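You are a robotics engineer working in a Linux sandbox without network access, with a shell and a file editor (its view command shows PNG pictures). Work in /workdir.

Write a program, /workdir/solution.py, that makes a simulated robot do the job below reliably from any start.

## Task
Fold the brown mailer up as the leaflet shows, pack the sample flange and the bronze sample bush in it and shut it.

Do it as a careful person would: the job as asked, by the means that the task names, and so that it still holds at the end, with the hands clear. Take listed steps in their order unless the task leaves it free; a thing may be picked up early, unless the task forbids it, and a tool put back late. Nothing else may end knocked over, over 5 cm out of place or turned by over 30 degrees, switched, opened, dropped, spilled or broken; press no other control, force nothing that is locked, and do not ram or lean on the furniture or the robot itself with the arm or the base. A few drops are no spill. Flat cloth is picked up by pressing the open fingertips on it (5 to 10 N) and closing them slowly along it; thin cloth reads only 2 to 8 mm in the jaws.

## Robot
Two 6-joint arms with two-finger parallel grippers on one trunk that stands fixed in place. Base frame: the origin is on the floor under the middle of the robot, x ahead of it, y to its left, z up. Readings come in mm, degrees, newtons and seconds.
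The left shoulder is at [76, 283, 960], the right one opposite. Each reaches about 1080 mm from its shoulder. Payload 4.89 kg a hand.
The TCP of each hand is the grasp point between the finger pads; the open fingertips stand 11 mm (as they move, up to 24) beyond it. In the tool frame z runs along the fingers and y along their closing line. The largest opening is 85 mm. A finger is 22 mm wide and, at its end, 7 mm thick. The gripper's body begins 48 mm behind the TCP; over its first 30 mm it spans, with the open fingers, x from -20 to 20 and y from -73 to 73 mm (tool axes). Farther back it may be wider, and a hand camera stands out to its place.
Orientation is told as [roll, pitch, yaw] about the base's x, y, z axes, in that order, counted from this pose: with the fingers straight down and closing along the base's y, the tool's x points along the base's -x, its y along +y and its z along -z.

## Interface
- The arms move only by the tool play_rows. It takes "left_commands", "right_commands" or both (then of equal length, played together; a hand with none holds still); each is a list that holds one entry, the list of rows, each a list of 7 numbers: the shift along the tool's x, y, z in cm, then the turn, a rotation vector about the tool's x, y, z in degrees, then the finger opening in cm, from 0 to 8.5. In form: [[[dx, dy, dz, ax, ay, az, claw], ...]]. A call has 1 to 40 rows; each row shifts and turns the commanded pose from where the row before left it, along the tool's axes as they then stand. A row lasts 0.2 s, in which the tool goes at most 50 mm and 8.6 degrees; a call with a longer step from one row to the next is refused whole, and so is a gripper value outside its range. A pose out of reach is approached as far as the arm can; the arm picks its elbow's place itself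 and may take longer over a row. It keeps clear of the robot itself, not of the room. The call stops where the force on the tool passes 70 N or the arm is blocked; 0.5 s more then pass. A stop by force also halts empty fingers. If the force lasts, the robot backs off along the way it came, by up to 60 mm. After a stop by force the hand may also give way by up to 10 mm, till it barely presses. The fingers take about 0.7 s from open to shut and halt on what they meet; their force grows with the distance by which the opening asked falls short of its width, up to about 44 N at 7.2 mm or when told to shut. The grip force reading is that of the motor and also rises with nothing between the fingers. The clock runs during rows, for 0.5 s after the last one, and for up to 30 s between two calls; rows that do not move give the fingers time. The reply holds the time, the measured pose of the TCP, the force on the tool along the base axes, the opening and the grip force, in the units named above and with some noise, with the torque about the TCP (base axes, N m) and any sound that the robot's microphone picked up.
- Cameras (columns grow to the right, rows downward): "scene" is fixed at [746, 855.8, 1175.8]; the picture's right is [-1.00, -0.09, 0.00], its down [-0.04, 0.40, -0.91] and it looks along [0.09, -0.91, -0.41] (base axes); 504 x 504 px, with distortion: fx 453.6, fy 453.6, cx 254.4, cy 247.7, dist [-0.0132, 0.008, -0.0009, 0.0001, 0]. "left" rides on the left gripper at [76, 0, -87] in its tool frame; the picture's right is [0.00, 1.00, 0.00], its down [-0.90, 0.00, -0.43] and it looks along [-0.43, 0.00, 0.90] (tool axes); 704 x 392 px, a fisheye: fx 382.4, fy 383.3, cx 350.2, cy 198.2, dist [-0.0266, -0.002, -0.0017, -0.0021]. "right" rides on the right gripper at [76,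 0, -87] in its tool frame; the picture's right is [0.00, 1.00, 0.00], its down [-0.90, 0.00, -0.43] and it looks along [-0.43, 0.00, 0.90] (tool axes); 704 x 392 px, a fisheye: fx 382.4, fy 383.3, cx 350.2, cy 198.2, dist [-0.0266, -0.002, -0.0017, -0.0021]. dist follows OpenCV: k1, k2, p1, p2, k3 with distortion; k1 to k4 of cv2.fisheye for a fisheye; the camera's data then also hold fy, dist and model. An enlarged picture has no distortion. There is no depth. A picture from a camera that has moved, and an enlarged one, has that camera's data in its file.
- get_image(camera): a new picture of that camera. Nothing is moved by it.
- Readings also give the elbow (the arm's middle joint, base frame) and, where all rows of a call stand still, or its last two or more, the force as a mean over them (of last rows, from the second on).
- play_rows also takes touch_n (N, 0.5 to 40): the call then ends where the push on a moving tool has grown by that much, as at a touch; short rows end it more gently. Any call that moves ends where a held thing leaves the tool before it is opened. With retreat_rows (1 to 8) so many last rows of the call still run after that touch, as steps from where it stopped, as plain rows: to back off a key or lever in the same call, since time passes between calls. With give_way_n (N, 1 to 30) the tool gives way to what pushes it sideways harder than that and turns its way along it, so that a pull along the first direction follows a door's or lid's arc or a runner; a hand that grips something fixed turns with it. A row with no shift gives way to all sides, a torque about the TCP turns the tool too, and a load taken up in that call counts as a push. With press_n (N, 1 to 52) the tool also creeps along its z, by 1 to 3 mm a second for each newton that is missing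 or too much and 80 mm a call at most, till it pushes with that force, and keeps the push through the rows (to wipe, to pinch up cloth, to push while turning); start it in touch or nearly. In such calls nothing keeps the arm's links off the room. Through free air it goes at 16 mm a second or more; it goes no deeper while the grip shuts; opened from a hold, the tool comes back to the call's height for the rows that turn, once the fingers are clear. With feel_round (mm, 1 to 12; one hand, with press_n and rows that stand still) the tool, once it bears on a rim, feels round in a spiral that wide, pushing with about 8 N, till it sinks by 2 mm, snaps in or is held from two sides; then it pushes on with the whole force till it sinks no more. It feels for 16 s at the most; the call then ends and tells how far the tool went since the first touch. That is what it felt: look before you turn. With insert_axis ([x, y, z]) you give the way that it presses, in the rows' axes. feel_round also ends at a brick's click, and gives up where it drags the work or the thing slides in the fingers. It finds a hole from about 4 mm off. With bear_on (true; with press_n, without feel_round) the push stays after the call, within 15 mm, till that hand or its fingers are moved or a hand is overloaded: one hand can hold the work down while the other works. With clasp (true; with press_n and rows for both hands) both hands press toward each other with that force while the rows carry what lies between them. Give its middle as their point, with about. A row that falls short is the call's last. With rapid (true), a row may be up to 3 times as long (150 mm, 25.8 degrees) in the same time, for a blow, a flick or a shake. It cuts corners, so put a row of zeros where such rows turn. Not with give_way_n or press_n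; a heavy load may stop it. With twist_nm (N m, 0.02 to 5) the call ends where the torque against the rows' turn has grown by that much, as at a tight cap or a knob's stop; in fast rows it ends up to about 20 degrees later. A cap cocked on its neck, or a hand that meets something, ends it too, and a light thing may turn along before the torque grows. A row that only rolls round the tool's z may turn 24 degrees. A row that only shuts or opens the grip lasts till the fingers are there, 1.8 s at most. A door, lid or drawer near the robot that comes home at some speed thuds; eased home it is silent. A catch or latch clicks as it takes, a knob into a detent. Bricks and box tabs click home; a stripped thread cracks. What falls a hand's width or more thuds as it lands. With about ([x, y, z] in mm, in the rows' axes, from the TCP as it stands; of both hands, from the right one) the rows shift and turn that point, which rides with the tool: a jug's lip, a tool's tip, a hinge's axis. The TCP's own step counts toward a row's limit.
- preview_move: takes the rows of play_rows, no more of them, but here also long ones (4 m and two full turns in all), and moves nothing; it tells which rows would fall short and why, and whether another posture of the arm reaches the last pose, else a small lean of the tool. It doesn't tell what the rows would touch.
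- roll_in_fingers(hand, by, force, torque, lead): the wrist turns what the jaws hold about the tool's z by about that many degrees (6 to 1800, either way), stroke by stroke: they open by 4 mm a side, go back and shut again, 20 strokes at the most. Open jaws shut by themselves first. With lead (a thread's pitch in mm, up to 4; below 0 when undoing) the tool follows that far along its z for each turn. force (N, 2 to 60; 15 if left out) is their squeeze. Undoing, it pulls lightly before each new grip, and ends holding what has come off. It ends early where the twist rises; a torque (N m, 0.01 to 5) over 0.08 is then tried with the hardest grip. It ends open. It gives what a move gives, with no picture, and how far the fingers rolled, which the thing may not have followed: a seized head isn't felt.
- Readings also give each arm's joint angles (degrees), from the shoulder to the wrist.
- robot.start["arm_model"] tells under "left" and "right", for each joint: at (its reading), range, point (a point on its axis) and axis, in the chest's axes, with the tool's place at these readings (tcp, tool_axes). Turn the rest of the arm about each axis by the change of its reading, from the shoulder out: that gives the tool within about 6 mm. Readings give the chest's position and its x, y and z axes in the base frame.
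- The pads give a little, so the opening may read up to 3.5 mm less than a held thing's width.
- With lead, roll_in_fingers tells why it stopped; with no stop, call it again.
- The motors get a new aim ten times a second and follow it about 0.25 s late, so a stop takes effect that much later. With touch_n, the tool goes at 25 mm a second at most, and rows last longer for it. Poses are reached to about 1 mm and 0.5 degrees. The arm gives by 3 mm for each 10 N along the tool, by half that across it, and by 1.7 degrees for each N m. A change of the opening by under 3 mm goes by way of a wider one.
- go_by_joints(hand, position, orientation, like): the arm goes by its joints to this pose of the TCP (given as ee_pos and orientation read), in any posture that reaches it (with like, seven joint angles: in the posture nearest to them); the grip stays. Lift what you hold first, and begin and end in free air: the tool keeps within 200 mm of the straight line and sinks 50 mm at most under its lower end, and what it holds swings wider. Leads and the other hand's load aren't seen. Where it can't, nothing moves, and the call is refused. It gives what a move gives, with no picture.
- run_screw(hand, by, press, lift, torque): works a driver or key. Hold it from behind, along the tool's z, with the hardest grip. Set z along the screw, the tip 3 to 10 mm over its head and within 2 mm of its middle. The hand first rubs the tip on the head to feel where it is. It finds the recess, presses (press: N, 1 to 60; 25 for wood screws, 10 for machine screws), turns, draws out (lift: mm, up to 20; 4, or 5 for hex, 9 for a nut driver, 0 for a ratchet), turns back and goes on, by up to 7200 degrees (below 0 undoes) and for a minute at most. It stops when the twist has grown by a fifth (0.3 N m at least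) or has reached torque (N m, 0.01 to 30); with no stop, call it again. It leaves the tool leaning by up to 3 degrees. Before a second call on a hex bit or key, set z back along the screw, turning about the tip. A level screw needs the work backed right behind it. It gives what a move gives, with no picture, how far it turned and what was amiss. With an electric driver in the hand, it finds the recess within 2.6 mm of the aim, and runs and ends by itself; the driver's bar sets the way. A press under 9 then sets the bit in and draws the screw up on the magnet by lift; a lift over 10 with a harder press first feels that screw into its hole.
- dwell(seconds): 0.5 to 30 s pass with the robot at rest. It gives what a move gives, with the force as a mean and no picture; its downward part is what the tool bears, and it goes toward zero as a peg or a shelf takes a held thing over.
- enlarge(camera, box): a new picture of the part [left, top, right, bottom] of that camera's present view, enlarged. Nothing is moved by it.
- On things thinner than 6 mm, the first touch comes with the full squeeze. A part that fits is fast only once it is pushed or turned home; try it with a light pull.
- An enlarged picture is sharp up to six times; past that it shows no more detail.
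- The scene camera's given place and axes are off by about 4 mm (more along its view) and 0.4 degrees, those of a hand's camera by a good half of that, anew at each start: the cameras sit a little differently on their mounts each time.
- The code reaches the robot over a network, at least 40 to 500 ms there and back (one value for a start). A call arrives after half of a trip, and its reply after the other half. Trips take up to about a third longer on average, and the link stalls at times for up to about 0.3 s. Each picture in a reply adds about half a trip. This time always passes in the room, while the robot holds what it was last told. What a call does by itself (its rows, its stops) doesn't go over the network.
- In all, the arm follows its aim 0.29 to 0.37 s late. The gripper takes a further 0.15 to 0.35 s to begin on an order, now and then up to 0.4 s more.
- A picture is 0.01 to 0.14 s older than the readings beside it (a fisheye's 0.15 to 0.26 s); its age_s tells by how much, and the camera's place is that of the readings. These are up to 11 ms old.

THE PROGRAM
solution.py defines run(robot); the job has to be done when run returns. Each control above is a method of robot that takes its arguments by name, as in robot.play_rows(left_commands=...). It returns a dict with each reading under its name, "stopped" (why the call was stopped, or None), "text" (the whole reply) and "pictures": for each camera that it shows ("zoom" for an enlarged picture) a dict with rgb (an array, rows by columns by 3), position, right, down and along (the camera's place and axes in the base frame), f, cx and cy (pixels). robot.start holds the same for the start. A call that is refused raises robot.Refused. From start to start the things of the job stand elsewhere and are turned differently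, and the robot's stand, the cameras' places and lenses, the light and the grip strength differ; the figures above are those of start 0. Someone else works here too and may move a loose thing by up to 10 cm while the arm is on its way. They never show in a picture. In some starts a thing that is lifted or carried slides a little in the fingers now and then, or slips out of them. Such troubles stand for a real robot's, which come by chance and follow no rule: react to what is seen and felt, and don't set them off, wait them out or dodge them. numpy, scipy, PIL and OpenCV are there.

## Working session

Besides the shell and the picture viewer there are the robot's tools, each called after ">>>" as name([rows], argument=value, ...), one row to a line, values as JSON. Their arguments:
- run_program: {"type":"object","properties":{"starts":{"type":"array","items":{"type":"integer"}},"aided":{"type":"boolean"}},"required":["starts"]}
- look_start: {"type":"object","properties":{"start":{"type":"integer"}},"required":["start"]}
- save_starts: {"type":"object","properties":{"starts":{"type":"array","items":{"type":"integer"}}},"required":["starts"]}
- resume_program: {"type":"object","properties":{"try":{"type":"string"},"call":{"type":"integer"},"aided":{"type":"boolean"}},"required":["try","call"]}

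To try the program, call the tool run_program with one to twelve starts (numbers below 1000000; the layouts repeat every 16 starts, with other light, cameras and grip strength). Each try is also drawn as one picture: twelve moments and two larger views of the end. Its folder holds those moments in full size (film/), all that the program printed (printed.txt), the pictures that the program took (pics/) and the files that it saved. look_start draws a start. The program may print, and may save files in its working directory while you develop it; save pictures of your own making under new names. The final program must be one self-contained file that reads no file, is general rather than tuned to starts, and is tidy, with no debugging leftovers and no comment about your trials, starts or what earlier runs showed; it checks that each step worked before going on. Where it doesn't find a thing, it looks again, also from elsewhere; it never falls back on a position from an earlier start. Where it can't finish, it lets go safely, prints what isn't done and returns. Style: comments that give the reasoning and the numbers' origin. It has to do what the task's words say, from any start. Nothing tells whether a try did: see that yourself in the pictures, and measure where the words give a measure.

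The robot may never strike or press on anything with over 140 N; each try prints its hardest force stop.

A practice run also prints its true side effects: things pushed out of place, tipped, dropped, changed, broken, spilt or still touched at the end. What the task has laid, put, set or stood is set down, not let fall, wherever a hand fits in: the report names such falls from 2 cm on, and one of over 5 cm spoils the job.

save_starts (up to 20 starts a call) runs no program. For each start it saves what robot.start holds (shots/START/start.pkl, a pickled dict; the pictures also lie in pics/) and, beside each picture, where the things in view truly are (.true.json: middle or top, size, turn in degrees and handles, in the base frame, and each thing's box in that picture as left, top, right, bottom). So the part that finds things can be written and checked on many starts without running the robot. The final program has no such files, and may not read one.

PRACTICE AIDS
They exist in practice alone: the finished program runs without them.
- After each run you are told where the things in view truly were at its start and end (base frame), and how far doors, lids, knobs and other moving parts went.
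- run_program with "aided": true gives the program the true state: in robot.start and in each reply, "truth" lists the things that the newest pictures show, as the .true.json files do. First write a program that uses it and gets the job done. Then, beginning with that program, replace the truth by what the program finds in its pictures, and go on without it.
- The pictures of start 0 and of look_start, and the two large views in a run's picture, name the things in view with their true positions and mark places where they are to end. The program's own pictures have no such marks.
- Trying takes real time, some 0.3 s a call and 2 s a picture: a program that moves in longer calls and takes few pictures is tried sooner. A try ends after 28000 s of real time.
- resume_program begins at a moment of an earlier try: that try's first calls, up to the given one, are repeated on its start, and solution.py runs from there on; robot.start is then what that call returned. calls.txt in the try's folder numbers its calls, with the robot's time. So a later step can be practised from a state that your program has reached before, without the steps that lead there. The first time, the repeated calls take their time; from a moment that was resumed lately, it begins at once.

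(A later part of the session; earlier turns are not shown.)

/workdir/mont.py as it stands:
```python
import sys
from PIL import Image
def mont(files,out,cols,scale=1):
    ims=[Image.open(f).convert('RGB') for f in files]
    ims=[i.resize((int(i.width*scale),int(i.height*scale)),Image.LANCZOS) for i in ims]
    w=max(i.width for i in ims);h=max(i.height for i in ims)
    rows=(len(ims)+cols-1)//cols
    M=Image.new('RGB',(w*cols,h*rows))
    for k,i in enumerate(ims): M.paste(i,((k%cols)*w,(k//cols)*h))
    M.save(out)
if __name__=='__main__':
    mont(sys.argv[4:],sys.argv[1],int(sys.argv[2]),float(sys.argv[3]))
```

```bash
cd /workdir; ls runs/002_start6 runs/002_start6/*/; head -c 3000 runs/002_start6/printed.txt; cat runs/002_start6/calls.txt | cut -c1-200
```

```text
runs/002_start6:
calls.txt
film
film.png
pics
printed.txt
solution.py

runs/002_start6/film/:
00_0s.png
01_0s.png
02_5s.png
03_5s.png
04_5s.png
05_5s.png
06_11s.png
07_11s.png
08_11s.png
09_11s.png
10_14s.png
11_14s.png

runs/002_start6/pics/:
000_left.json
000_left.png
000_right.json
000_right.png
000_scene.json
000_scene.png
004_right.json
004_right.png
005_zoom.json
005_zoom.png
006_zoom.json
006_zoom.png
007_zoom.json
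007_zoom.png
008_zoom.json
008_zoom.png
009_zoom.json
009_zoom.png
010_zoom.json
010_zoom.png
013_right.json
013_right.png
014_zoom.json
014_zoom.png
016_right.json
016_right.png
017_zoom.json
017_zoom.png
/workdir/runs/002_start6 ['.link', 'solution.py', 'printed.txt', 'pics'] True
t: 1.7
left_ee_pos: [500.7, 450.5, 1098.2]
left_orientation: [0.2, 0.2, 0.0]
left_contact_force: [0.1, 0.3, 0.7]
left_moment: [-0.03, 0.04, 0.01]
left_opening: 85.3
left_grasp_force: 0.1
left_joint angles: [-21.5, -9.3, 0.0, 105.0, 95.6, 90.2, -21.5]
left_elbow: [-1.9, 389.2, 1381.0]
right_ee_pos: [504.2, -244.9, 1031.1]
right_orientation: [0.0, 0.0, 0.0]
right_contact_force: [0.5, -0.5, -0.2]
right_moment: [0.01, -0.02, 0.01]
right_opening: 85.4
right_grasp_force: 0.2
right_joint angles: [5.2, -2.3, 0.0, 108.8, 106.5, 90.0, 5.3]
right_elbow: [41.8, -410.6, 1384.8]
left joints allow a turn about the tool's z of: [150.0, -190.0]
chest position: [-0.0, -0.0, 959.9]
chest axes: [[1.0, -0.0001, -0.0001], [0.0001, 1.0, 0.0], [0.0001, 0.0, 1.0]]
[]
t: 5.1
left_ee_pos: [500.2, 451.0, 1098.3]
left_orientation: [0.0, 0.0, 0.0]
left_contact_force: [1.3, 0.1, 0.9]
left_moment: [-0.03, -0.01, -0.01]
left_opening: 85.3
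left_grasp_force: 0.0
left_joint angles: [-21.7, -9.4, 0.0, 105.1, 95.8, 90.0, -21.7]
left_elbow: [-3.5, 386.7, 1380.0]
right_ee_pos: [928.5, -99.6, 1001.4]
right_orientation: [-0.2, -34.9, 0.0]
right_contact_force: [0.4, 0.6, 0.7]
right_moment: [-0.02, 0.0, -0.01]
right_opening: 85.4
right_grasp_force: 0.2
right_joint angles: [14.1, 49.4, 0.0, 54.3, 137.7, 98.2, 11.6]
right_elbow: [371.1, -335.8, 1238.7]
right joints allow a turn about the tool's z of: [160.0, -180.0]
chest position: [-0.1, 0.1, 959.9]
chest axes: [[1.0, 0.0, 0.0], [0.0, 1.0, -0.0001], [0.0, 0.0001, 1.0]]
[]
t: 10.7
left_ee_pos: [500.3, 450.8, 1098.3]
left_orientation: [0.0, 0.0, 0.0]
left_contact_force: [0.9, -0.9, -0.6]
left_moment: [0.01, -0.02, 0.02]
left_opening: 85.3
left_grasp_force: 0.1
left_joint angles: [-21.7, -9.4, 0.0, 105.1, 95.7, 90.0, -21.7]
left_elbow: [-3.5, 386.7, 1380.0]
right_ee_pos: [905.4, -133.2, 1060.6]
right_orientation: [4.0, -7.2, -13.4]
right_contact_force: [-0.2, -0.2, -0.1]
right_moment: [0.0, -0.03, 0.0]
right_opening: 85.4
right_grasp_force: 0.1
right_joint angles: [9.9, 64.7, 0.0, 3.7, 76.6, 89.1, 23.1]
right_elbow: [435.0, -344.3, 1141.5]
right hand out of reach, approached as far as the arm can: row 5 (row 5: joint 3 at its end (1 is at the shoulder); short by 5.0 mm and 2.0 degrees)
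right joints allow a turn about the tool's z of: [150.0, -190.0]
chest position: [-0.1, -0.0, 959.9]
chest axes: [[1.0, 0.0, 0.0], [0.0, 1.0, -0.0001], [0.0, 0.0001, 1.0]]
[]
{'name': 'brown mailer', 'centre': [790.0, -134.0, 741.0], 'size': [186.0, 103.0, 3.0], 'yaw': -118.0, 'tilt': 0, 'foot_top_z': [740.0, 743.0]}
{'name': 'sample flange', 'centre': [708.0, -371.0, 748.0], 'size': [54.0, 54.0, 17.0], 'yaw': 60.0, 'tilt': 0, 'foot_top_z': [740.0, 757.0]}
{'name': 'brown mailer inside', 'top': [794.0, -136.0, 743.0], 'size': [142.0, 76.0], 'yaw': -118.0}
{'name': 'bronze sample bush', 'centre': [859.0, 219.0, 748.0], 'size': [38.0, 38.0, 17.0], 'yaw': -163.0, 'tilt': 0, 'foot_top_z': 1 1.7 s play_rows
2 5.1 s play_rows
3 5.4 s get_image
4 5.9 s enlarge
5 6.3 s enlarge
6 6.8 s enlarge
7 7.3 s enlarge
8 7.8 s enlarge
9 8.3 s enlarge
10 10.7 s play_rows
11 11.0 s get_image
12 11.5 s enlarge
13 12.8 s play_rows
14 13.1 s get_image
15 13.6 s enlarge
```

```bash
cd /workdir; P=runs/002_start6/pics; cat $P/006_zoom.json; python3 mont.py v/a.png 3 1 $P/005_zoom.png $P/006_zoom.png $P/007_zoom.png $P/008_zoom.png $P/009_zoom.png $P/010_zoom.png; python3 -c "
from PIL import Image;print(Image.open('v/a.png').size)"
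```

```text
{"position": [817.4, -99.5, 1028.2], "right": [0.0026, 1.0, 0.0007], "down": [0.4945, -0.0019, 0.8692], "along": [0.8691, -0.002, -0.4945], "f": 755.0, "cx": 352.4, "cy": 474.5, "age_s": 0.232}(2112, 1408)
```

View /workdir/v/a.png

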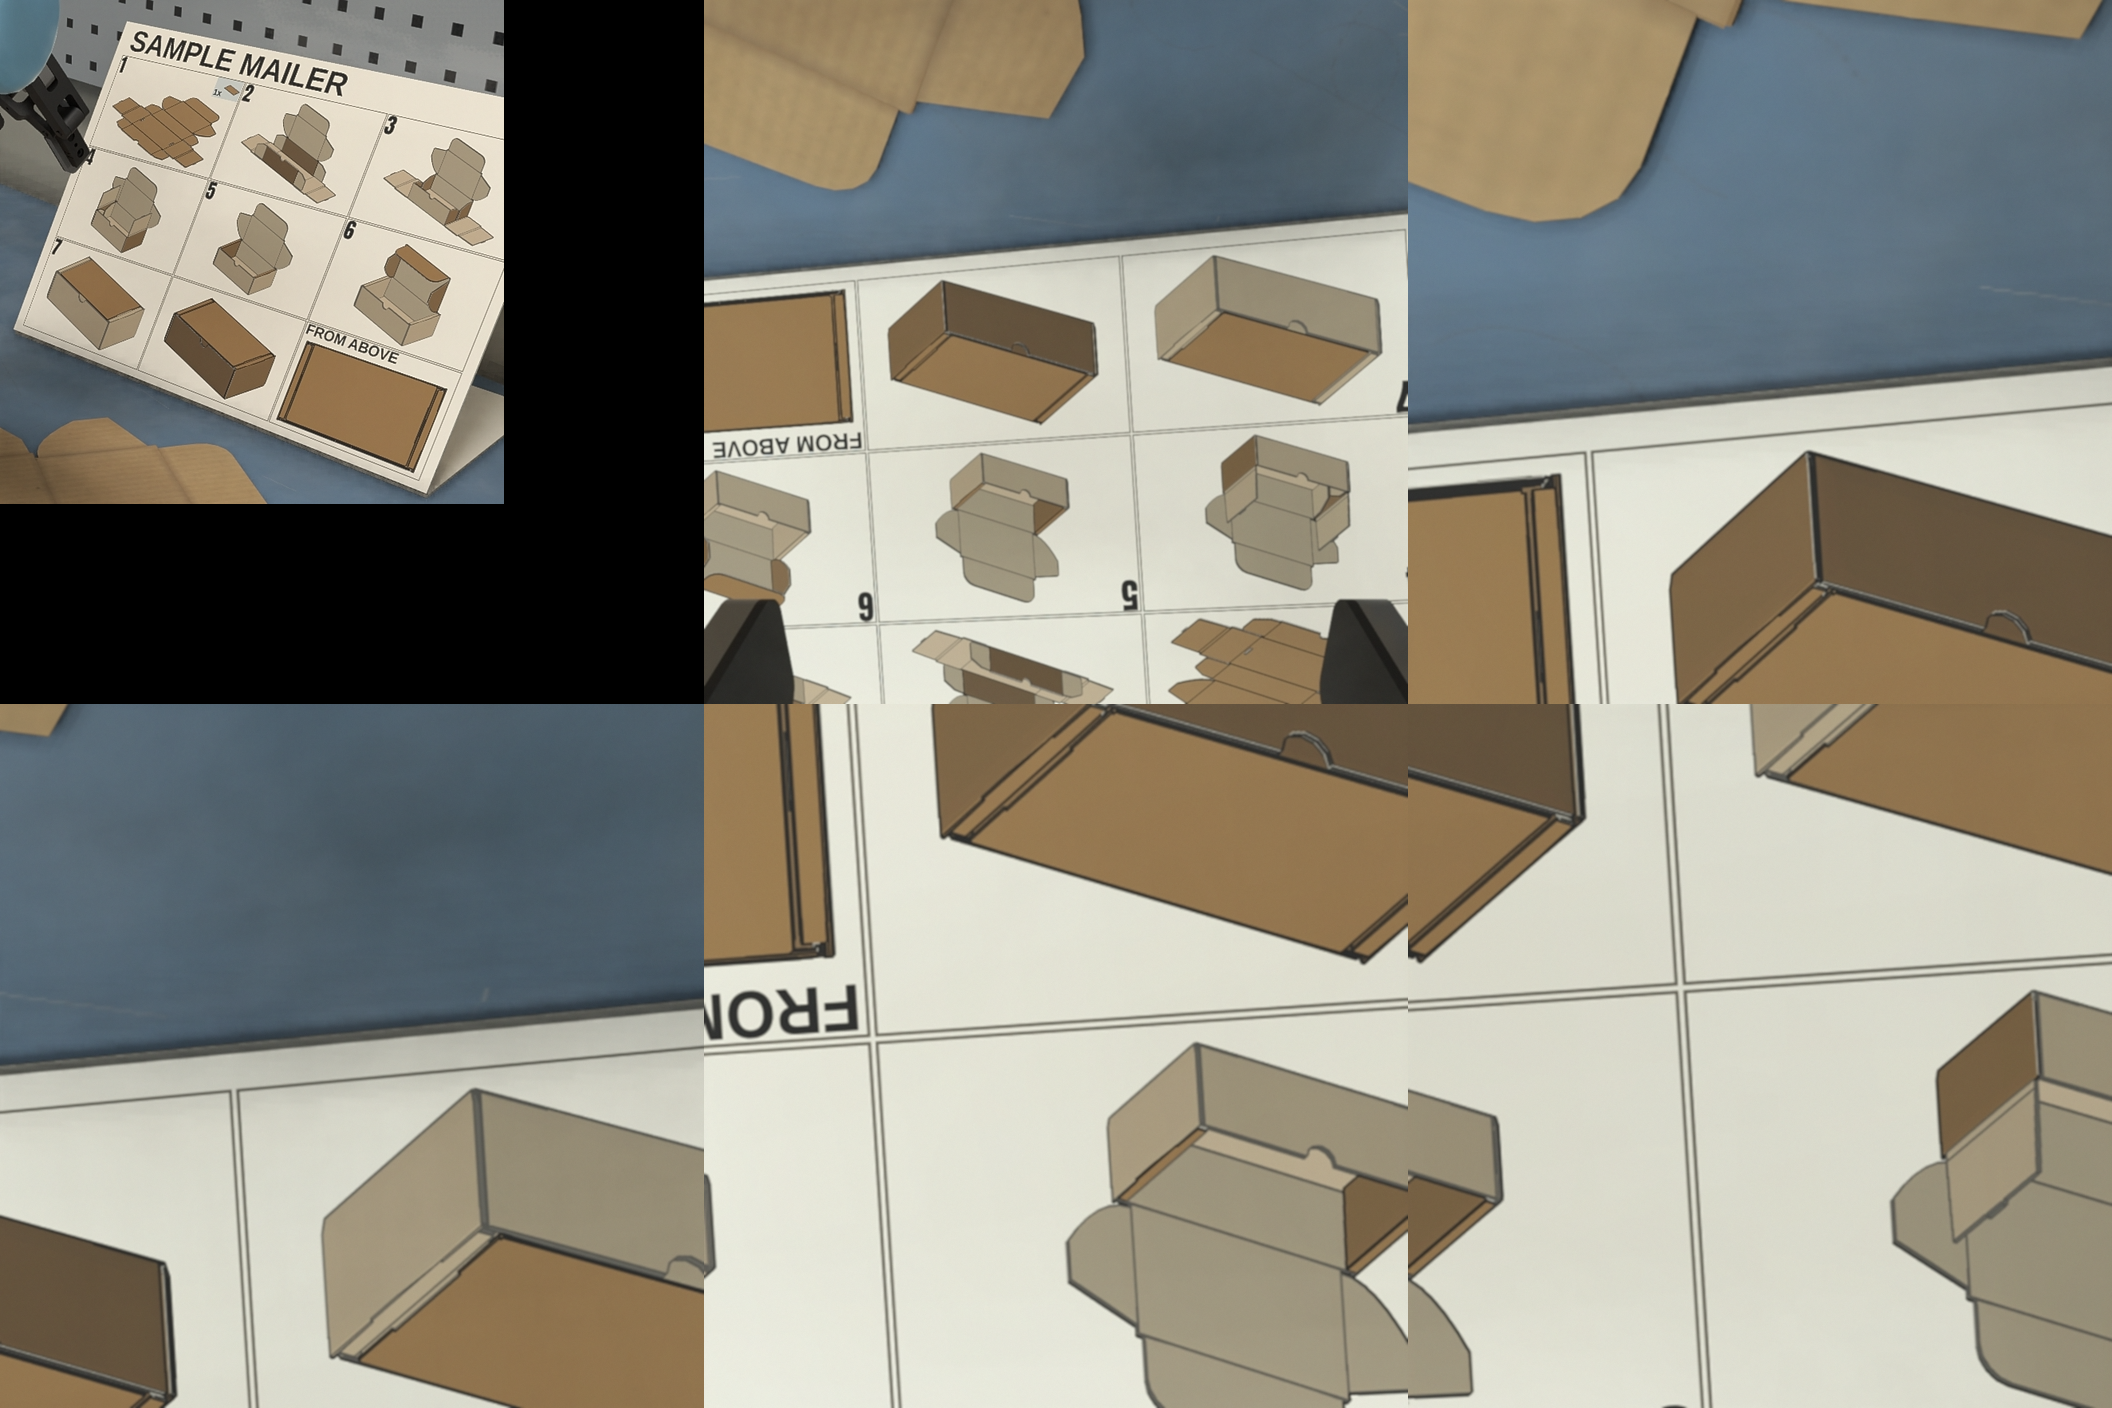

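```bash
cd /workdir; cat > dev.py <<'E'
import numpy as np, json, cv2
from PIL import Image
def load(path):
    c=json.load(open(path.replace('.png','.json')))
    for k in ('position','right','down','along'): c[k]=np.array(c[k])
    c['rgb']=np.array(Image.open(path).convert('RGB'))
    return c
def project(c,P):
    d=np.asarray(P,float)-c['position']
    x,y,z=d@c['right'],d@c['down'],d@c['along']
    m=c.get('model')
    if m=='fisheye':
        r=np.hypot(x,y)+1e-9; t=np.arctan2(r,z); k=c['dist']
        td=t*(1+k[0]*t**2+k[1]*t**4+k[2]*t**6+k[3]*t**8)
        td=np.where(t<1.3,td,10)
        a,b=x/r*td,y/r*td
    else:
        z=np.maximum(z,1e-3)
        a,b=x/z,y/z
        if m=='radial':
            k1,k2,p1,p2,k3=c['dist']; r2=a*a+b*b; s=1+k1*r2+k2*r2**2+k3*r2**3
            a,b=a*s+2*p1*a*b+p2*(r2+2*a*a), b*s+p1*(r2+2*b*b)+2*p2*a*b
    return np.stack([c['f']*a+c['cx'],c.get('fy',c['f'])*b+c['cy']],-1)
def rectify(c,o,th,ur,vr,s,z=743):
    # image: columns = -v (left at left), rows = -u (lid on top)
    u=np.arange(ur[1],ur[0],-1/s); v=np.arange(vr[1],vr[0],-1/s)
    U,V=np.meshgrid(u,v,indexing='ij'); t=np.radians(th)
    P=np.stack([o[0]+U*np.cos(t)-V*np.sin(t),o[1]+U*np.sin(t)+V*np.cos(t),U*0+z],-1)
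    q=project(c,P).astype(np.float32)
    return cv2.remap(c['rgb'],q[...,0],q[...,1],cv2.INTER_CUBIC)
E
cat > solution.py <<'E'
import numpy as np, os, json, pickle
from scipy.spatial.transform import Rotation as Rot
R0=np.diag([-1.,1,-1])
def ori(rpy): return Rot.from_euler('xyz',rpy,degrees=True).as_matrix()@R0
def run(robot):
    st=robot.start
    def move(h,p,R,op=8.5):
        nonlocal st
        p0=np.array(st[h+'_ee_pos']);Ra=ori(st[h+'_orientation'])
        rv=Rot.from_matrix(Ra.T@R).as_rotvec()
        n=int(max(np.linalg.norm(p-p0)/40,np.degrees(np.linalg.norm(rv))/7))+1
        rows=[]
        for i in range(n):
            Ri=Ra@Rot.from_rotvec(rv*i/n).as_matrix()
            rows.append([*(Ri.T@(p-p0)/n/10),*np.degrees(rv/n),op])
        rows+=[[0]*6+[op]]*4
        st=robot.play_rows(**{h+'_commands':[rows]})
        print(st[h+'_ee_pos'],st[h+'_orientation'],st[h+'_opening'])
    move('left',np.array([500,450,1100.]),ori([0,0,0]))
    move('right',np.array([830,-13,1010.]),ori([0,15,0]))
    r=robot.get_image(camera='right')
    json.dump(r['truth'],open('truth.json','w'))
    for b in ([40,0,360,240],[340,0,660,240],[130,150,370,392],[330,150,570,392]):
        robot.enlarge(camera='right',box=b)
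    # the gripper's shape, seen by the scene camera
    c=robot.start['pictures']['scene']
    al=c['along'].copy(); al[2]=0; al/=np.linalg.norm(al)
    yaw=np.degrees(np.arctan2(al[1],al[0]))
    p=c['position']+al*520; p[2]-=120
    for y,op in ((yaw,8.5),(yaw,4),(yaw,0),(yaw-90,0)):
        move('right',p,ori([0,0,y]),op)
        robot.enlarge(camera='scene',box=[140,0,370,230])
E
```

```text
(no output)
```

>>> run_program(starts=[11], aided=true)

```text
start 11: the program ran to its end; ended at 18 s after 15 calls; force stops 0; side effects: none; picture: runs/003_start11/film.png
truly, at the start (base frame, mm): brown mailer middle [740.0, -13.0, 741.0], turned -88.0 degrees; sample flange middle [878.0, -215.0, 748.0], turned -1.0 degrees; brown mailer inside top [744.0, -12.0, 743.0], turned -88.0 degrees; bronze sample bush middle [758.0, 258.0, 748.0], turned 38.0 degrees; brown mailer right front ear middle [664.0, -128.0, 741.0], turned to -0.0 degrees (shut 90.0, open 0.0); brown mailer right inner wall middle [747.0, -203.0, 741.0], turned to -0.0 degrees (shut 90.0, open 0.0); brown mailer right wall top middle [746.0, -170.0, 741.0], turned to -0.0 degrees (shut 90.0, open 0.0); brown mailer right outer wall middle [745.0, -136.0, 741.0], turned to -0.0 degrees (shut 90.0, open 0.0); brown mailer front wall middle [659.0, -16.0, 741.0], turned to 0.0 degrees (shut 90.0, open 0.0); brown mailer right back ear middle [825.0, -122.0, 741.0], turned to 0.0 degrees (shut 90.0, open 0.0); brown mailer left inner wall middle [733.0, 178.0, 741.0], turned to -0.0 degrees (shut 90.0, open 0.0); brown mailer left wall top middle [734.0, 145.0, 741.0], turned to -0.0 degrees (shut 90.0, open 0.0); brown mailer left front ear middle [656.0, 97.0, 741.0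], turned to -0.0 degrees (shut 90.0, open 0.0); brown mailer left outer wall middle [736.0, 111.0, 741.0], turned to -0.0 degrees (shut 90.0, open 0.0); brown mailer back wall middle [822.0, -9.0, 741.0], turned to -0.0 degrees (shut 90.0, open 0.0); brown mailer right lid wing middle [907.0, -111.0, 741.0], turned to 0.0 degrees (shut 90.0, open 0.0)
truly, at the end (base frame, mm): brown mailer middle [740.0, -13.0, 741.0], turned -88.0 degrees; sample flange middle [878.0, -215.0, 748.0], turned -1.0 degrees; brown mailer inside top [744.0, -12.0, 743.0], turned -88.0 degrees; bronze sample bush middle [758.0, 258.0, 748.0], turned 38.0 degrees; brown mailer right inner wall middle [747.0, -203.0, 741.0], turned to -0.0 degrees (shut 90.0, open 0.0); brown mailer right wall top middle [746.0, -170.0, 741.0], turned to -0.0 degrees (shut 90.0, open 0.0); brown mailer right outer wall middle [745.0, -136.0, 741.0], turned to -0.0 degrees (shut 90.0, open 0.0); brown mailer right front ear middle [664.0, -128.0, 741.0], turned to -0.0 degrees (shut 90.0, open 0.0); brown mailer right back ear middle [825.0, -122.0, 741.0], turned to 0.0 degrees (shut 90.0, open 0.0); brown mailer right lid wing middle [907.0, -111.0, 741.0], turned to 0.0 degrees (shut 90.0, open 0.0); brown mailer front wall middle [659.0, -16.0, 741.0], turned to 0.0 degrees (shut 90.0, open 0.0); brown mailer back wall middle [822.0, -9.0, 741.0], turned to -0.0 degrees (shut 90.0, open 0.0); brown mailer lid middle [903.0, -6.0, 741.0], turned to -0.0 degrees (shut 90.0, open 0.0); brown mailer left front ear middle [656.0, 97.0, 741.0], turned to -0.0 degrees (shut 90.0, open 0.0); brown mailer tuck flap middle [979.0, -4.0, 741.0], turned to -0.0 degrees (shut 90.0, open 0.0); brown mailer left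 outer wall middle [736.0, 111.0, 741.0], turned to -0.0 degrees (shut 90.0, open 0.0)
truly, parts that move: brown mailer right front ear turns from 90 (shut) to 0 (open) degrees: -0 at the start, -0 to -0 on the way, -0 at the end; brown mailer right inner wall turns from 90 (shut) to 0 (open) degrees: -0 at the start, -0 to -0 on the way, -0 at the end; brown mailer right wall top turns from 90 (shut) to 0 (open) degrees: -0 at the start, -0 to -0 on the way, -0 at the end; brown mailer right outer wall turns from 90 (shut) to 0 (open) degrees: -0 at the start, -0 to -0 on the way, -0 at the end; brown mailer front wall turns from 90 (shut) to 0 (open) degrees: 0 at the start, 0 to 0 on the way, 0 at the end; brown mailer right back ear turns from 90 (shut) to 0 (open) degrees: 0 at the start, 0 to 0 on the way, 0 at the end; brown mailer left inner wall turns from 90 (shut) to 0 (open) degrees: -0 at the start, -0 to -0 on the way, -0 at the end; brown mailer left wall top turns from 90 (shut) to 0 (open) degrees: -0 at the start, -0 to -0 on the way, -0 at the end
[499.7, 448.9, 1101.0] [0.0, 0.0, 0.0] 85.2
[793.5, -51.1, 1005.3] [0.2, 12.4, 0.0] 85.2
[711.8, -259.4, 951.6] [-0.2, -0.1, 69.8] 85.2
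[713.9, -261.4, 952.8] [0.2, 0.4, 69.8] 40.3
[713.8, -261.5, 951.6] [-0.2, -0.2, 69.8] 0.0
[714.9, -261.3, 951.9] [-0.1, 0.1, -20.0] 0.0
```

```bash
cd /workdir; ls runs/003_start11/pics; python3 - <<'E'
from dev import *
import glob
fs=sorted(glob.glob('runs/003_start11/pics/*zoom.png'))
acc=0;w=0
for f in fs[:4]:
    c=load(f); im=rectify(c,(740.4,-12.7),2.15,(-130,290),(-240,240),3.5).astype(float)
    m=(im.sum(-1)>0)*(1e-3+ (im.sum(-1)>220))
    m=cv2.erode(m,np.ones((5,5)))
    acc=acc+im*m[...,None];w=w+m
im=(acc/np.maximum(w,1e-6)[...,None]).astype(np.uint8)
im=np.clip((im.astype(float)-40)*1.7,0,255).astype(np.uint8)
for u in range(-120,290,20):
    y=int((290-u)*3.5); cv2.line(im,(0,y),(12,y),(255,255,0)); cv2.putText(im,str(u),(14,y+4),0,.4,(255,255,0))
    for v in range(-220,240,20):
        x=int((240-v)*3.5); cv2.circle(im,(x,y),1,(255,0,0),-1)
for v in range(-220,240,20):
    x=int((240-v)*3.5); cv2.putText(im,str(v),(x-12,14),0,.4,(255,255,0))
Image.fromarray(im).save('v/a.png')
from mont import mont
mont(fs[4:],'v/b.png',4)
E
```

```text
000_left.json
000_left.png
000_right.json
000_right.png
000_scene.json
000_scene.png
004_right.json
004_right.png
005_zoom.json
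005_zoom.png
006_zoom.json
006_zoom.png
007_zoom.json
007_zoom.png
008_zoom.json
008_zoom.png
010_zoom.json
010_zoom.png
013_zoom.json
013_zoom.png
015_zoom.json
015_zoom.png
018_zoom.json
018_zoom.png
```

View /workdir/v/a.png

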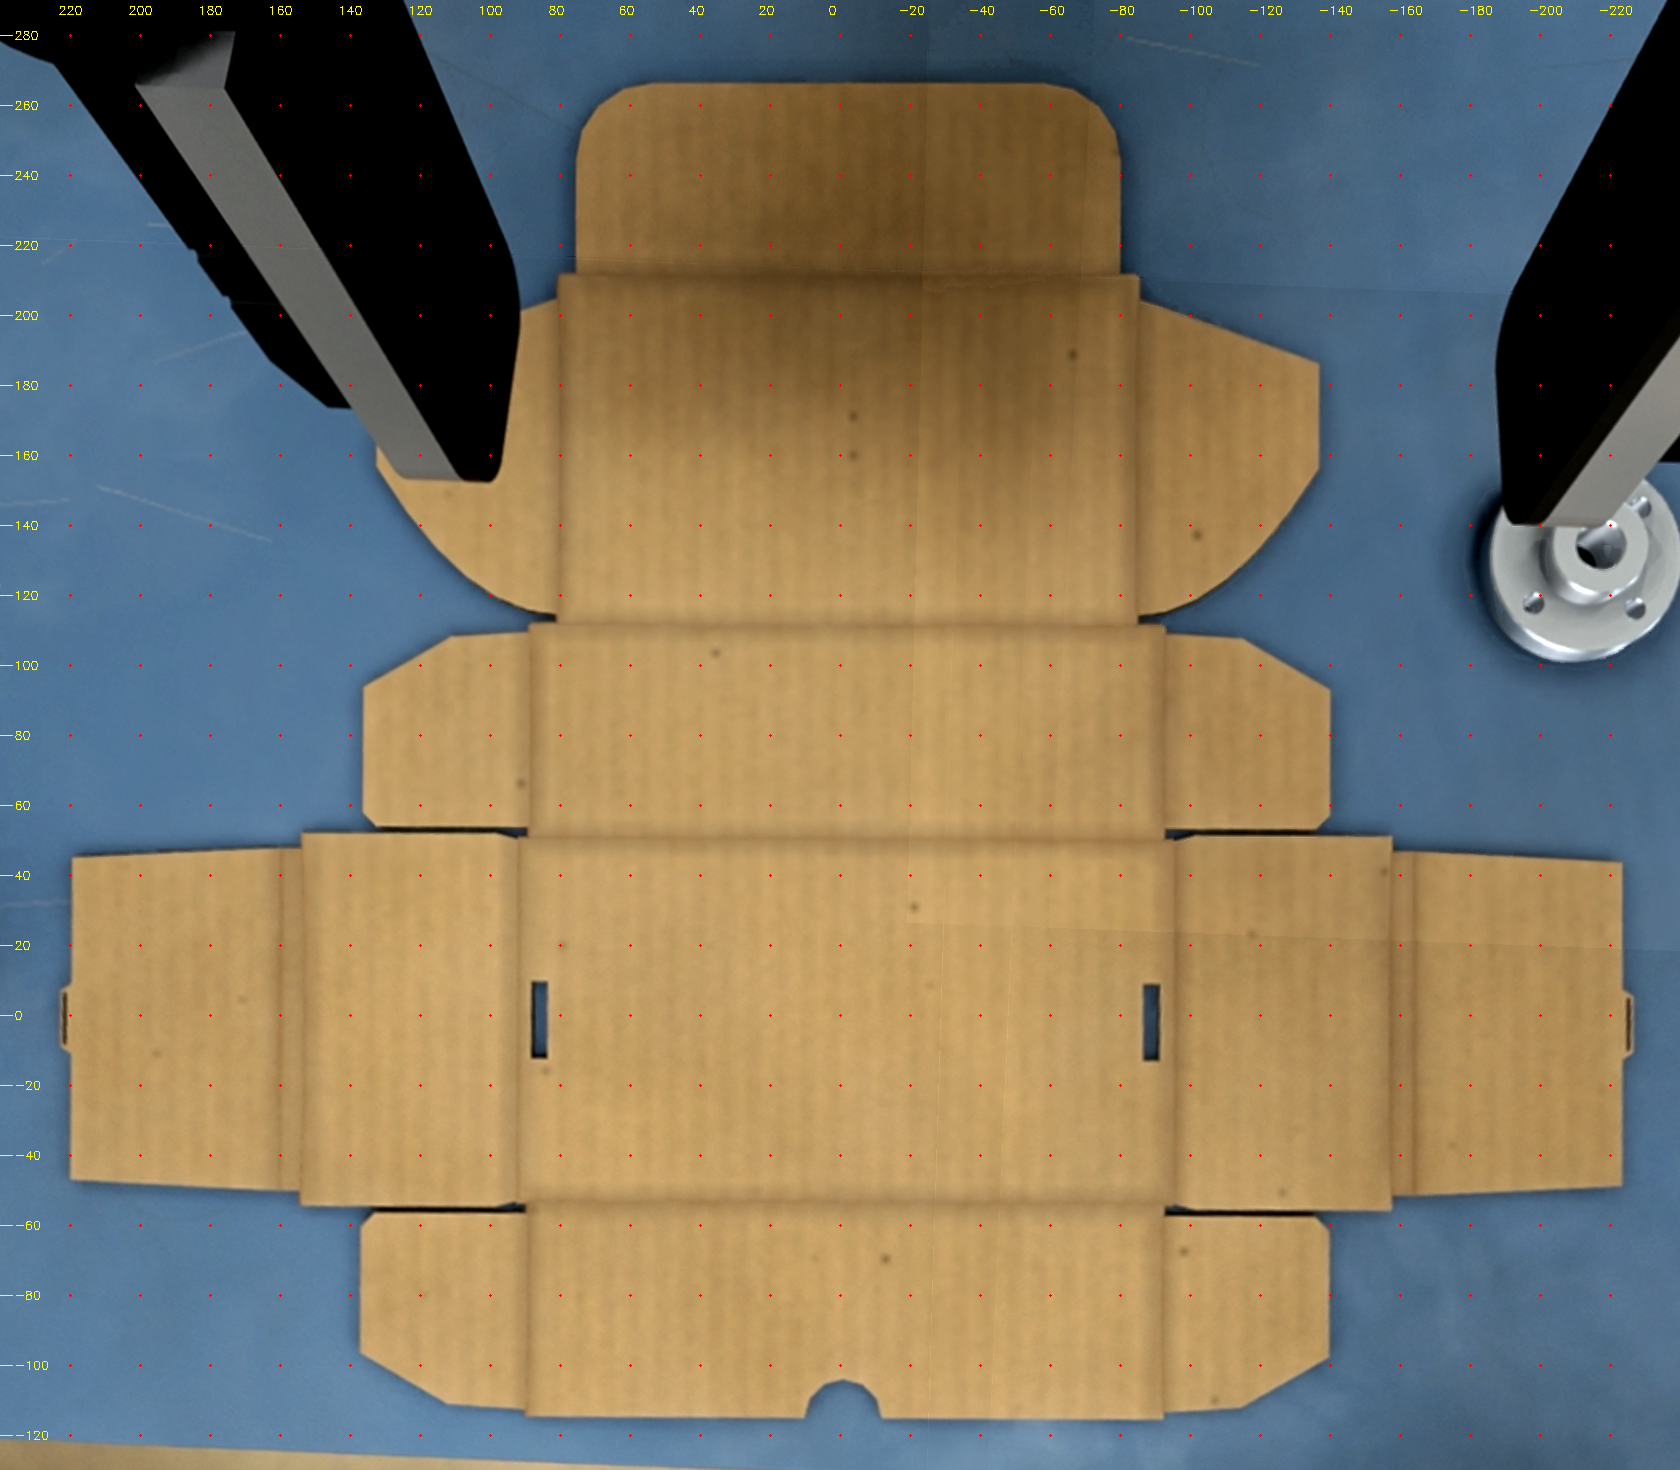

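View /workdir/v/b.png

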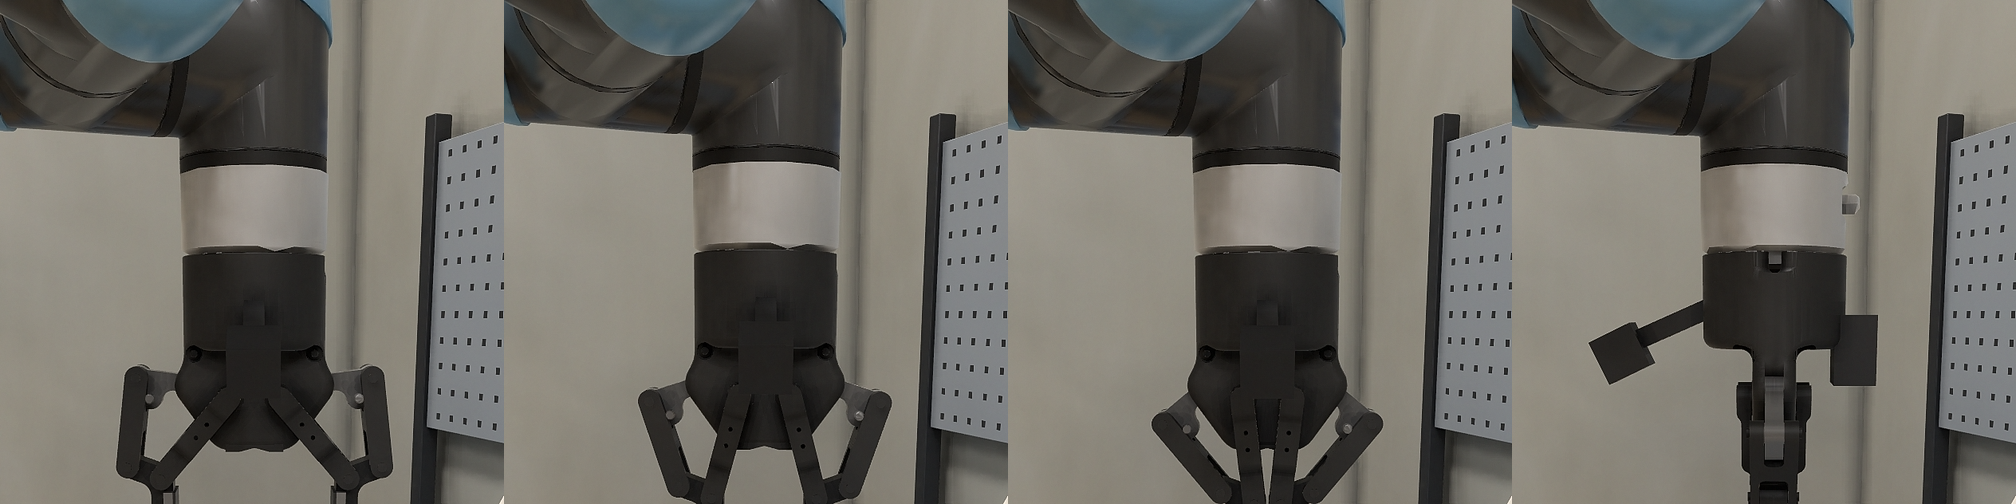

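```bash
cd /workdir
cat > lib.py <<'E'
import numpy as np, json
from scipy.spatial.transform import Rotation as Rot
R0=np.diag([-1.,1,-1])
HANDS=('left','right')
def ori(rpy): return Rot.from_euler('xyz',rpy,degrees=True).as_matrix()@R0
def rot(ax,deg):
    ax=np.eye(3)['xyz'.index(ax)] if isinstance(ax,str) else np.asarray(ax,float)/np.linalg.norm(ax)
    return Rot.from_rotvec(ax*np.radians(deg)).as_matrix()
def V(*a): return np.array(a,float)
SH={'front wall':'F','back wall':'B','left front ear':'lfe','right front ear':'rfe','left back ear':'lbe','right back ear':'rbe','left outer wall':'lo','left wall top':'lt','left inner wall':'li','right outer wall':'ro','right wall top':'rt','right inner wall':'ri','lid':'lid','left lid wing':'lw','right lid wing':'rw','tuck flap':'tk'}
class Bot:
    def __init__(s,robot):
        s.r=robot; s.st=robot.start; s.cmd={}; s.claw={}; s.T={}; s.n=0
        for h in HANDS: s.sync(h); s.claw[h]=min(85,max(0,s.st[h+'_opening']))
        s.note(s.st)
    def note(s,r):
        s.cur={}
        for t in r.get('truth',[]) or []: s.T[t['name']]=t; s.cur[t['name']]=t
    def pose(s,h): return np.array(s.st[h+'_ee_pos']),ori(s.st[h+'_orientation'])
    def sync(s,h): s.cmd[h]=s.pose(h)
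    def F(s,h): return np.array(s.st[h+'_contact_force'])
    def state(s):
        m=s.cur.get('brown mailer')
        o='' if not m else f"box{m['centre']} y{m['yaw']:.0f} t{m['tilt']} "
        return o+' '.join(f"{b}={s.cur['brown mailer '+a]['now']:.0f}" for a,b in SH.items() if 'brown mailer '+a in s.cur and abs(s.cur['brown mailer '+a]['now'])>.4)
    def look(s,cam='scene',tag=''):
        r=s.r.get_image(camera=cam); s.n+=1; s.note(r); print(s.n,'LOOK',tag,s.state()); return r
    def go(s,paths,v=150,w=35,hold=0,tag='',**kw):
        """paths: hand -> list of (p,R[,claw]); equal lengths, played together"""
        rows={h:[] for h in paths}
        for k in range(len(next(iter(paths.values())))):
            n=1
            for h,P in paths.items():
                p0,Ra=s.cmd[h]
                n=max(n,int(np.ceil(max(np.linalg.norm(P[k][0]-p0)/(v*.2),np.degrees(Rot.from_matrix(Ra.T@P[k][1]).magnitude())/(w*.2)))))
            for h,P in paths.items():
                p0,Ra=s.cmd[h]; p,R=P[k][:2]; c0=s.claw[h]; c=P[k][2] if len(P[k])>2 else c0
                rv=Rot.from_matrix(Ra.T@R).as_rotvec()
                for i in range(n):
                    Ri=Ra@Rot.from_rotvec(rv*i/n).as_matrix()
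                    rows[h].append([float(x) for x in (*(Ri.T@(p-p0)/n/10),*np.degrees(rv/n),(c0+(c-c0)*(i+1)/n)/10)])
                s.cmd[h]=(np.array(p,float),R); s.claw[h]=c
        for h in rows: rows[h]+=[[0]*6+[s.claw[h]/10]]*hold
        N=len(rows[h])
        for i in range(0,N,40):
            s.st=s.r.play_rows(**{h+'_commands':[rows[h][i:i+40]] for h in rows},**kw); s.n+=1; s.note(s.st)
            extra=[l for l in s.st['text'].split('\n') if not l.startswith(('t:','left_','right_','chest','truth')) and 'joints allow' not in l]
            print(s.n,tag,f"t={s.st['t']}",' | '.join(f"{h[0]} e{np.round(s.pose(h)[0]-s.cmd[h][0],1)} F{s.F(h)} o{s.st[h+'_opening']:.0f}" for h in HANDS),s.state(),s.st['stopped'] or '',extra or '')
            if s.st['stopped']:
                for h in rows: s.sync(h)
                break
        return s.st
E
cat > solution.py <<'E'
import sys; sys.path.insert(0,'/workdir')
from lib import *
def run(robot):
    b=Bot(robot)
    O=V(740.4,-12.7,740); B=rot('z',2.15)
    def W(p,R,off=(0,0,24),c=0): return (O+B@V(*p)-B@R@V(*off),B@R,c)
    c=robot.start['pictures']['scene']
    al=c['along'].copy(); al[2]=0; al/=np.linalg.norm(al)
    yaw=np.degrees(np.arctan2(al[1],al[0]))
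    p=c['position']+al*520; p[2]-=120
    for y,op in ((yaw,85),(yaw,0),(yaw-90,0)):
        b.go({'right':[(p,rot(c['right'],-10)@ori([0,0,y]),op)]},hold=4)
        robot.enlarge(camera='scene',box=[185,140,325,280])
        print(b.pose('right'))
    RL=rot('x',-30)@R0
    # right touches table beyond right inner wall
    RR=R0
    b.go({'left':[W((0,40,100),RL)],'right':[W((30,-235,60),RR)]})
    b.go({'left':[W((0,40,15),RL)],'right':[W((30,-235,8),RR)]},hold=2)
    b.go({'right':[W((30,-235,-5),RR)]},v=5,touch_n=3,tag='touch')
    print(b.st['text']); print(b.st.keys())
    b.go({'right':[b.cmd['right']]},hold=3); print(b.pose('right')[0])
    b.go({'left':[W((0,40,0),RL)]},v=5,touch_n=3,tag='touch'); print(b.pose('left')[0]-W((0,40,0),RL)[0])
    b.go({'left':[(b.cmd['left'][0]-V(0,0,3),b.cmd['left'][1])]},hold=3)
    b.go({'left':[b.cmd['left']]},hold=3)
    z=b.pose('right')[0][2]-764
    b.go({'right':[W((30,-235,z+1),RR)]},hold=3)
    b.go({'right':[W((30,-220,z+1),RR)]},v=5,touch_n=3,tag='edge')
    q=B.T@(b.pose('right')[0]-O);print(q)
    for dz in (0,2,5,9,14,20):
        b.go({'right':[W((30,q[1]+1+60-np.sqrt(3600-dz*dz),z+1+dz),RR)]},v=15,hold=3,tag=str(dz))
    b.look()
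E
python3 -c "import mujoco" ; python3 -c "import matplotlib"; python3 -c "import numba"; which gcc cc
```

```text
Traceback (most recent call last):
  File "<string>", line 1, in <module>
    import matplotlib
ModuleNotFoundError: No module named 'matplotlib'
Traceback (most recent call last):
  File "<string>", line 1, in <module>
    import numba
ModuleNotFoundError: No module named 'numba'
which: no gcc in (/usr/local/sbin:/usr/local/bin:/usr/sbin:/usr/bin:/sbin:/bin)
which: no cc in (/usr/local/sbin:/usr/local/bin:/usr/sbin:/usr/bin:/sbin:/bin)
```

>>> run_program(starts=[11], aided=true)

```text
start 11: the program ran to its end; ended at 43 s after 22 calls; force stops 0; side effects: pk box is still touched; picture: runs/004_start11/film.png
truly, at the start (base frame, mm): brown mailer middle [740.0, -13.0, 741.0], turned -88.0 degrees; sample flange middle [878.0, -215.0, 748.0], turned -1.0 degrees; brown mailer inside top [744.0, -12.0, 743.0], turned -88.0 degrees; bronze sample bush middle [758.0, 258.0, 748.0], turned 38.0 degrees; brown mailer right front ear middle [664.0, -128.0, 741.0], turned to -0.0 degrees (shut 90.0, open 0.0); brown mailer right inner wall middle [747.0, -203.0, 741.0], turned to -0.0 degrees (shut 90.0, open 0.0); brown mailer right wall top middle [746.0, -170.0, 741.0], turned to -0.0 degrees (shut 90.0, open 0.0); brown mailer right outer wall middle [745.0, -136.0, 741.0], turned to -0.0 degrees (shut 90.0, open 0.0); brown mailer front wall middle [659.0, -16.0, 741.0], turned to 0.0 degrees (shut 90.0, open 0.0); brown mailer right back ear middle [825.0, -122.0, 741.0], turned to 0.0 degrees (shut 90.0, open 0.0); brown mailer left inner wall middle [733.0, 178.0, 741.0], turned to -0.0 degrees (shut 90.0, open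 0.0); brown mailer left wall top middle [734.0, 145.0, 741.0], turned to -0.0 degrees (shut 90.0, open 0.0); brown mailer left front ear middle [656.0, 97.0, 741.0], turned to -0.0 degrees (shut 90.0, open 0.0); brown mailer left outer wall middle [736.0, 111.0, 741.0], turned to -0.0 degrees (shut 90.0, open 0.0); brown mailer back wall middle [822.0, -9.0, 741.0], turned to -0.0 degrees (shut 90.0, open 0.0); brown mailer right lid wing middle [907.0, -111.0, 741.0], turned to 0.0 degrees (shut 90.0, open 0.0)
truly, at the end (base frame, mm): brown mailer middle [740.0, -12.0, 741.0], turned -88.0 degrees; sample flange middle [878.0, -215.0, 748.0], turned -1.0 degrees; brown mailer inside top [744.0, -12.0, 743.0], turned -88.0 degrees; bronze sample bush middle [758.0, 258.0, 748.0], turned 38.0 degrees; brown mailer right inner wall middle [748.0, -203.0, 742.0], turned to -0.0 degrees (shut 90.0, open 0.0); brown mailer left outer wall middle [736.0, 112.0, 741.0], turned to 0.0 degrees (shut 90.0, open 0.0); brown mailer right wall top middle [746.0, -170.0, 742.0], turned to -0.0 degrees (shut 90.0, open 0.0); brown mailer back wall middle [823.0, -9.0, 742.0], turned to 0.0 degrees (shut 90.0, open 0.0); brown mailer front wall middle [659.0, -15.0, 742.0], turned to 0.0 degrees (shut 90.0, open 0.0); brown mailer left back ear middle [817.0, 103.0, 742.0], turned to 0.0 degrees (shut 90.0, open 0.0); brown mailer left front ear middle [656.0, 97.0, 742.0], turned to 0.0 degrees (shut 90.0, open 0.0); brown mailer left wall top middle [735.0, 145.0, 742.0], turned to -0.0 degrees (shut 90.0, open 0.0); brown mailer right outer wall middle [745.0, -136.0, 742.0], turned to 0.0 degrees (shut 90.0, open 0.0); brown mailer right back ear middle [825.0, -122.0,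 742.0], turned to 0.0 degrees (shut 90.0, open 0.0); brown mailer left inner wall middle [733.0, 178.0, 742.0], turned to -0.0 degrees (shut 90.0, open 0.0); brown mailer right front ear middle [664.0, -128.0, 742.0], turned to -0.0 degrees (shut 90.0, open 0.0)
truly, parts that move: brown mailer right front ear turns from 90 (shut) to 0 (open) degrees: -0 at the start, -0 to -0 on the way, -0 at the end; brown mailer right inner wall turns from 90 (shut) to 0 (open) degrees: -0 at the start, -0 to -0 on the way, -0 at the end; brown mailer right wall top turns from 90 (shut) to 0 (open) degrees: -0 at the start, -0 to -0 on the way, -0 at the end; brown mailer right outer wall turns from 90 (shut) to 0 (open) degrees: -0 at the start, -0 to -0 on the way, 0 at the end; brown mailer front wall turns from 90 (shut) to 0 (open) degrees: 0 at the start, 0 to 0 on the way, 0 at the end; brown mailer right back ear turns from 90 (shut) to 0 (open) degrees: 0 at the start, 0 to 0 on the way, 0 at the end; brown mailer left inner wall turns from 90 (shut) to 0 (open) degrees: -0 at the start, -0 to -0 on the way, -0 at the end; brown mailer left wall top turns from 90 (shut) to 0 (open) degrees: -0 at the start, -0 to -0 on the way, -0 at the end
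nt angles', 'right_elbow', "right joints allow a turn about the tool's z of", 'chest position', 'chest axes', 'stopped in row 11 (right hand)', 'truth', 'pictures'])
7  t=20.8 l e[ 1.6  0.1 -0.6] F[0.2 0.1 0.1] o0 | r e[0. 0. 0.] F[-0.3 -0.1  0.1] o0 box[740.0, -13.0, 741.0] y-88 t0   
[ 779.6 -246.   763.8]
8 touch t=24.0 l e[ 1.3 -0.7  4.8] F[ 0.4 -0.7  0.9] o0 | r e[0. 0. 0.] F[-0.7  0.3  0.5] o0 box[740.0, -13.0, 741.0] y-88 t0  stopped in row 13 (left hand): the force on the tool changed by as much as was asked; the commanded pose now lies on the row's line, as far along as the tool got ["stopped in row 13 (left hand): the force on the tool changed by as much as was asked; the commanded pose now lies on the row's line, as far along as the tool got"]
[ 1.25082021 -0.66339385  4.81539031]
9  t=25.6 l e[0.1 0.2 2.5] F[-2.  -0.2  6.2] o0 | r e[-0.1  0.   0.1] F[0.3 0.8 0.2] o0 box[740.0, -12.0, 741.0] y-88 t0   
10  t=27.2 l e[0.1 0.2 2.5] F[-1.5  1.1  5.7] o0 | r e[-0.1  0.   0.1] F[-0.1 -0.6  0.1] o0 box[740.0, -12.0, 741.0] y-88 t0   
11  t=28.8 l e[0.1 0.2 2.5] F[-1.1 -0.3  5.7] o0 | r e[0.1 0.4 0.2] F[0.7 0.3 0.9] o0 box[740.0, -12.0, 741.0] y-88 t0   
12 edge t=32.3 l e[0.1 0.2 3. ] F[ 0.8 -0.5  1.4] o0 | r e[ 0.2 -4.1  1.4] F[-0.5  1.1  3.5] o0 box[740.0, -12.0, 741.0] y-88 t0  stopped in row 15 (right hand): the force on the tool changed by as much as was asked; the commanded pose now lies on the row's line, as far along as the tool got ["stopped in row 15 (right hand): the force on the tool changed by as much as was asked; the commanded pose now lies on the row's line, as far along as the tool got"]
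[  30.0144535  -224.08376242   26.3       ]
13 0 t=33.9 l e[0.1 0.2 3. ] F[ 1.1 -0.4  1.8] o0 | r e[ 0.1 -1.   1.2] F[-1.6 -1.9  5.8] o0 box[740.0, -12.0, 742.0] y-88 t0   
14 2 t=35.6 l e[0.1 0.2 3. ] F[-0.2 -0.4  2.2] o0 | r e[ 0.1 -1.  -0.4] F[-0.6 -0.3  3. ] o0 box[740.0, -12.0, 741.0] y-88 t0   
15 5 t=37.4 l e[0.1 0.3 3. ] F[ 0.9 -0.6  1.1] o0 | r e[ 0.5  0.4 -0.8] F[ 0.2 -0.6  1.1] o0 box[740.0, -12.0, 741.0] y-88 t0   
16 9 t=39.2 l e[0.1 0.3 3. ] F[ 0.3 -0.4  2.2] o0 | r e[ 0.5 -0.5 -0.8] F[ 0.1  0.1 -0.8] o0 box[740.0, -12.0, 741.0] y-88 t0   
17 14 t=41.0 l e[0.1 0.3 3. ] F[-0.6 -0.1  1.7] o0 | r e[-0.3  0.3 -1.2] F[ 0.   0.6 -0.2] o0 box[740.0, -12.0, 741.0] y-88 t0   
18 20 t=43.0 l e[0.1 0.3 3. ] F[-0.3 -0.6  0.5] o0 | r e[-0.3 -0.5 -1.1] F[ 0.1 -0.7  0.3] o0 box[740.0, -12.0, 741.0] y-88 t0   
19 LOOK  box[740.0, -12.0, 741.0] y-88 t0
```

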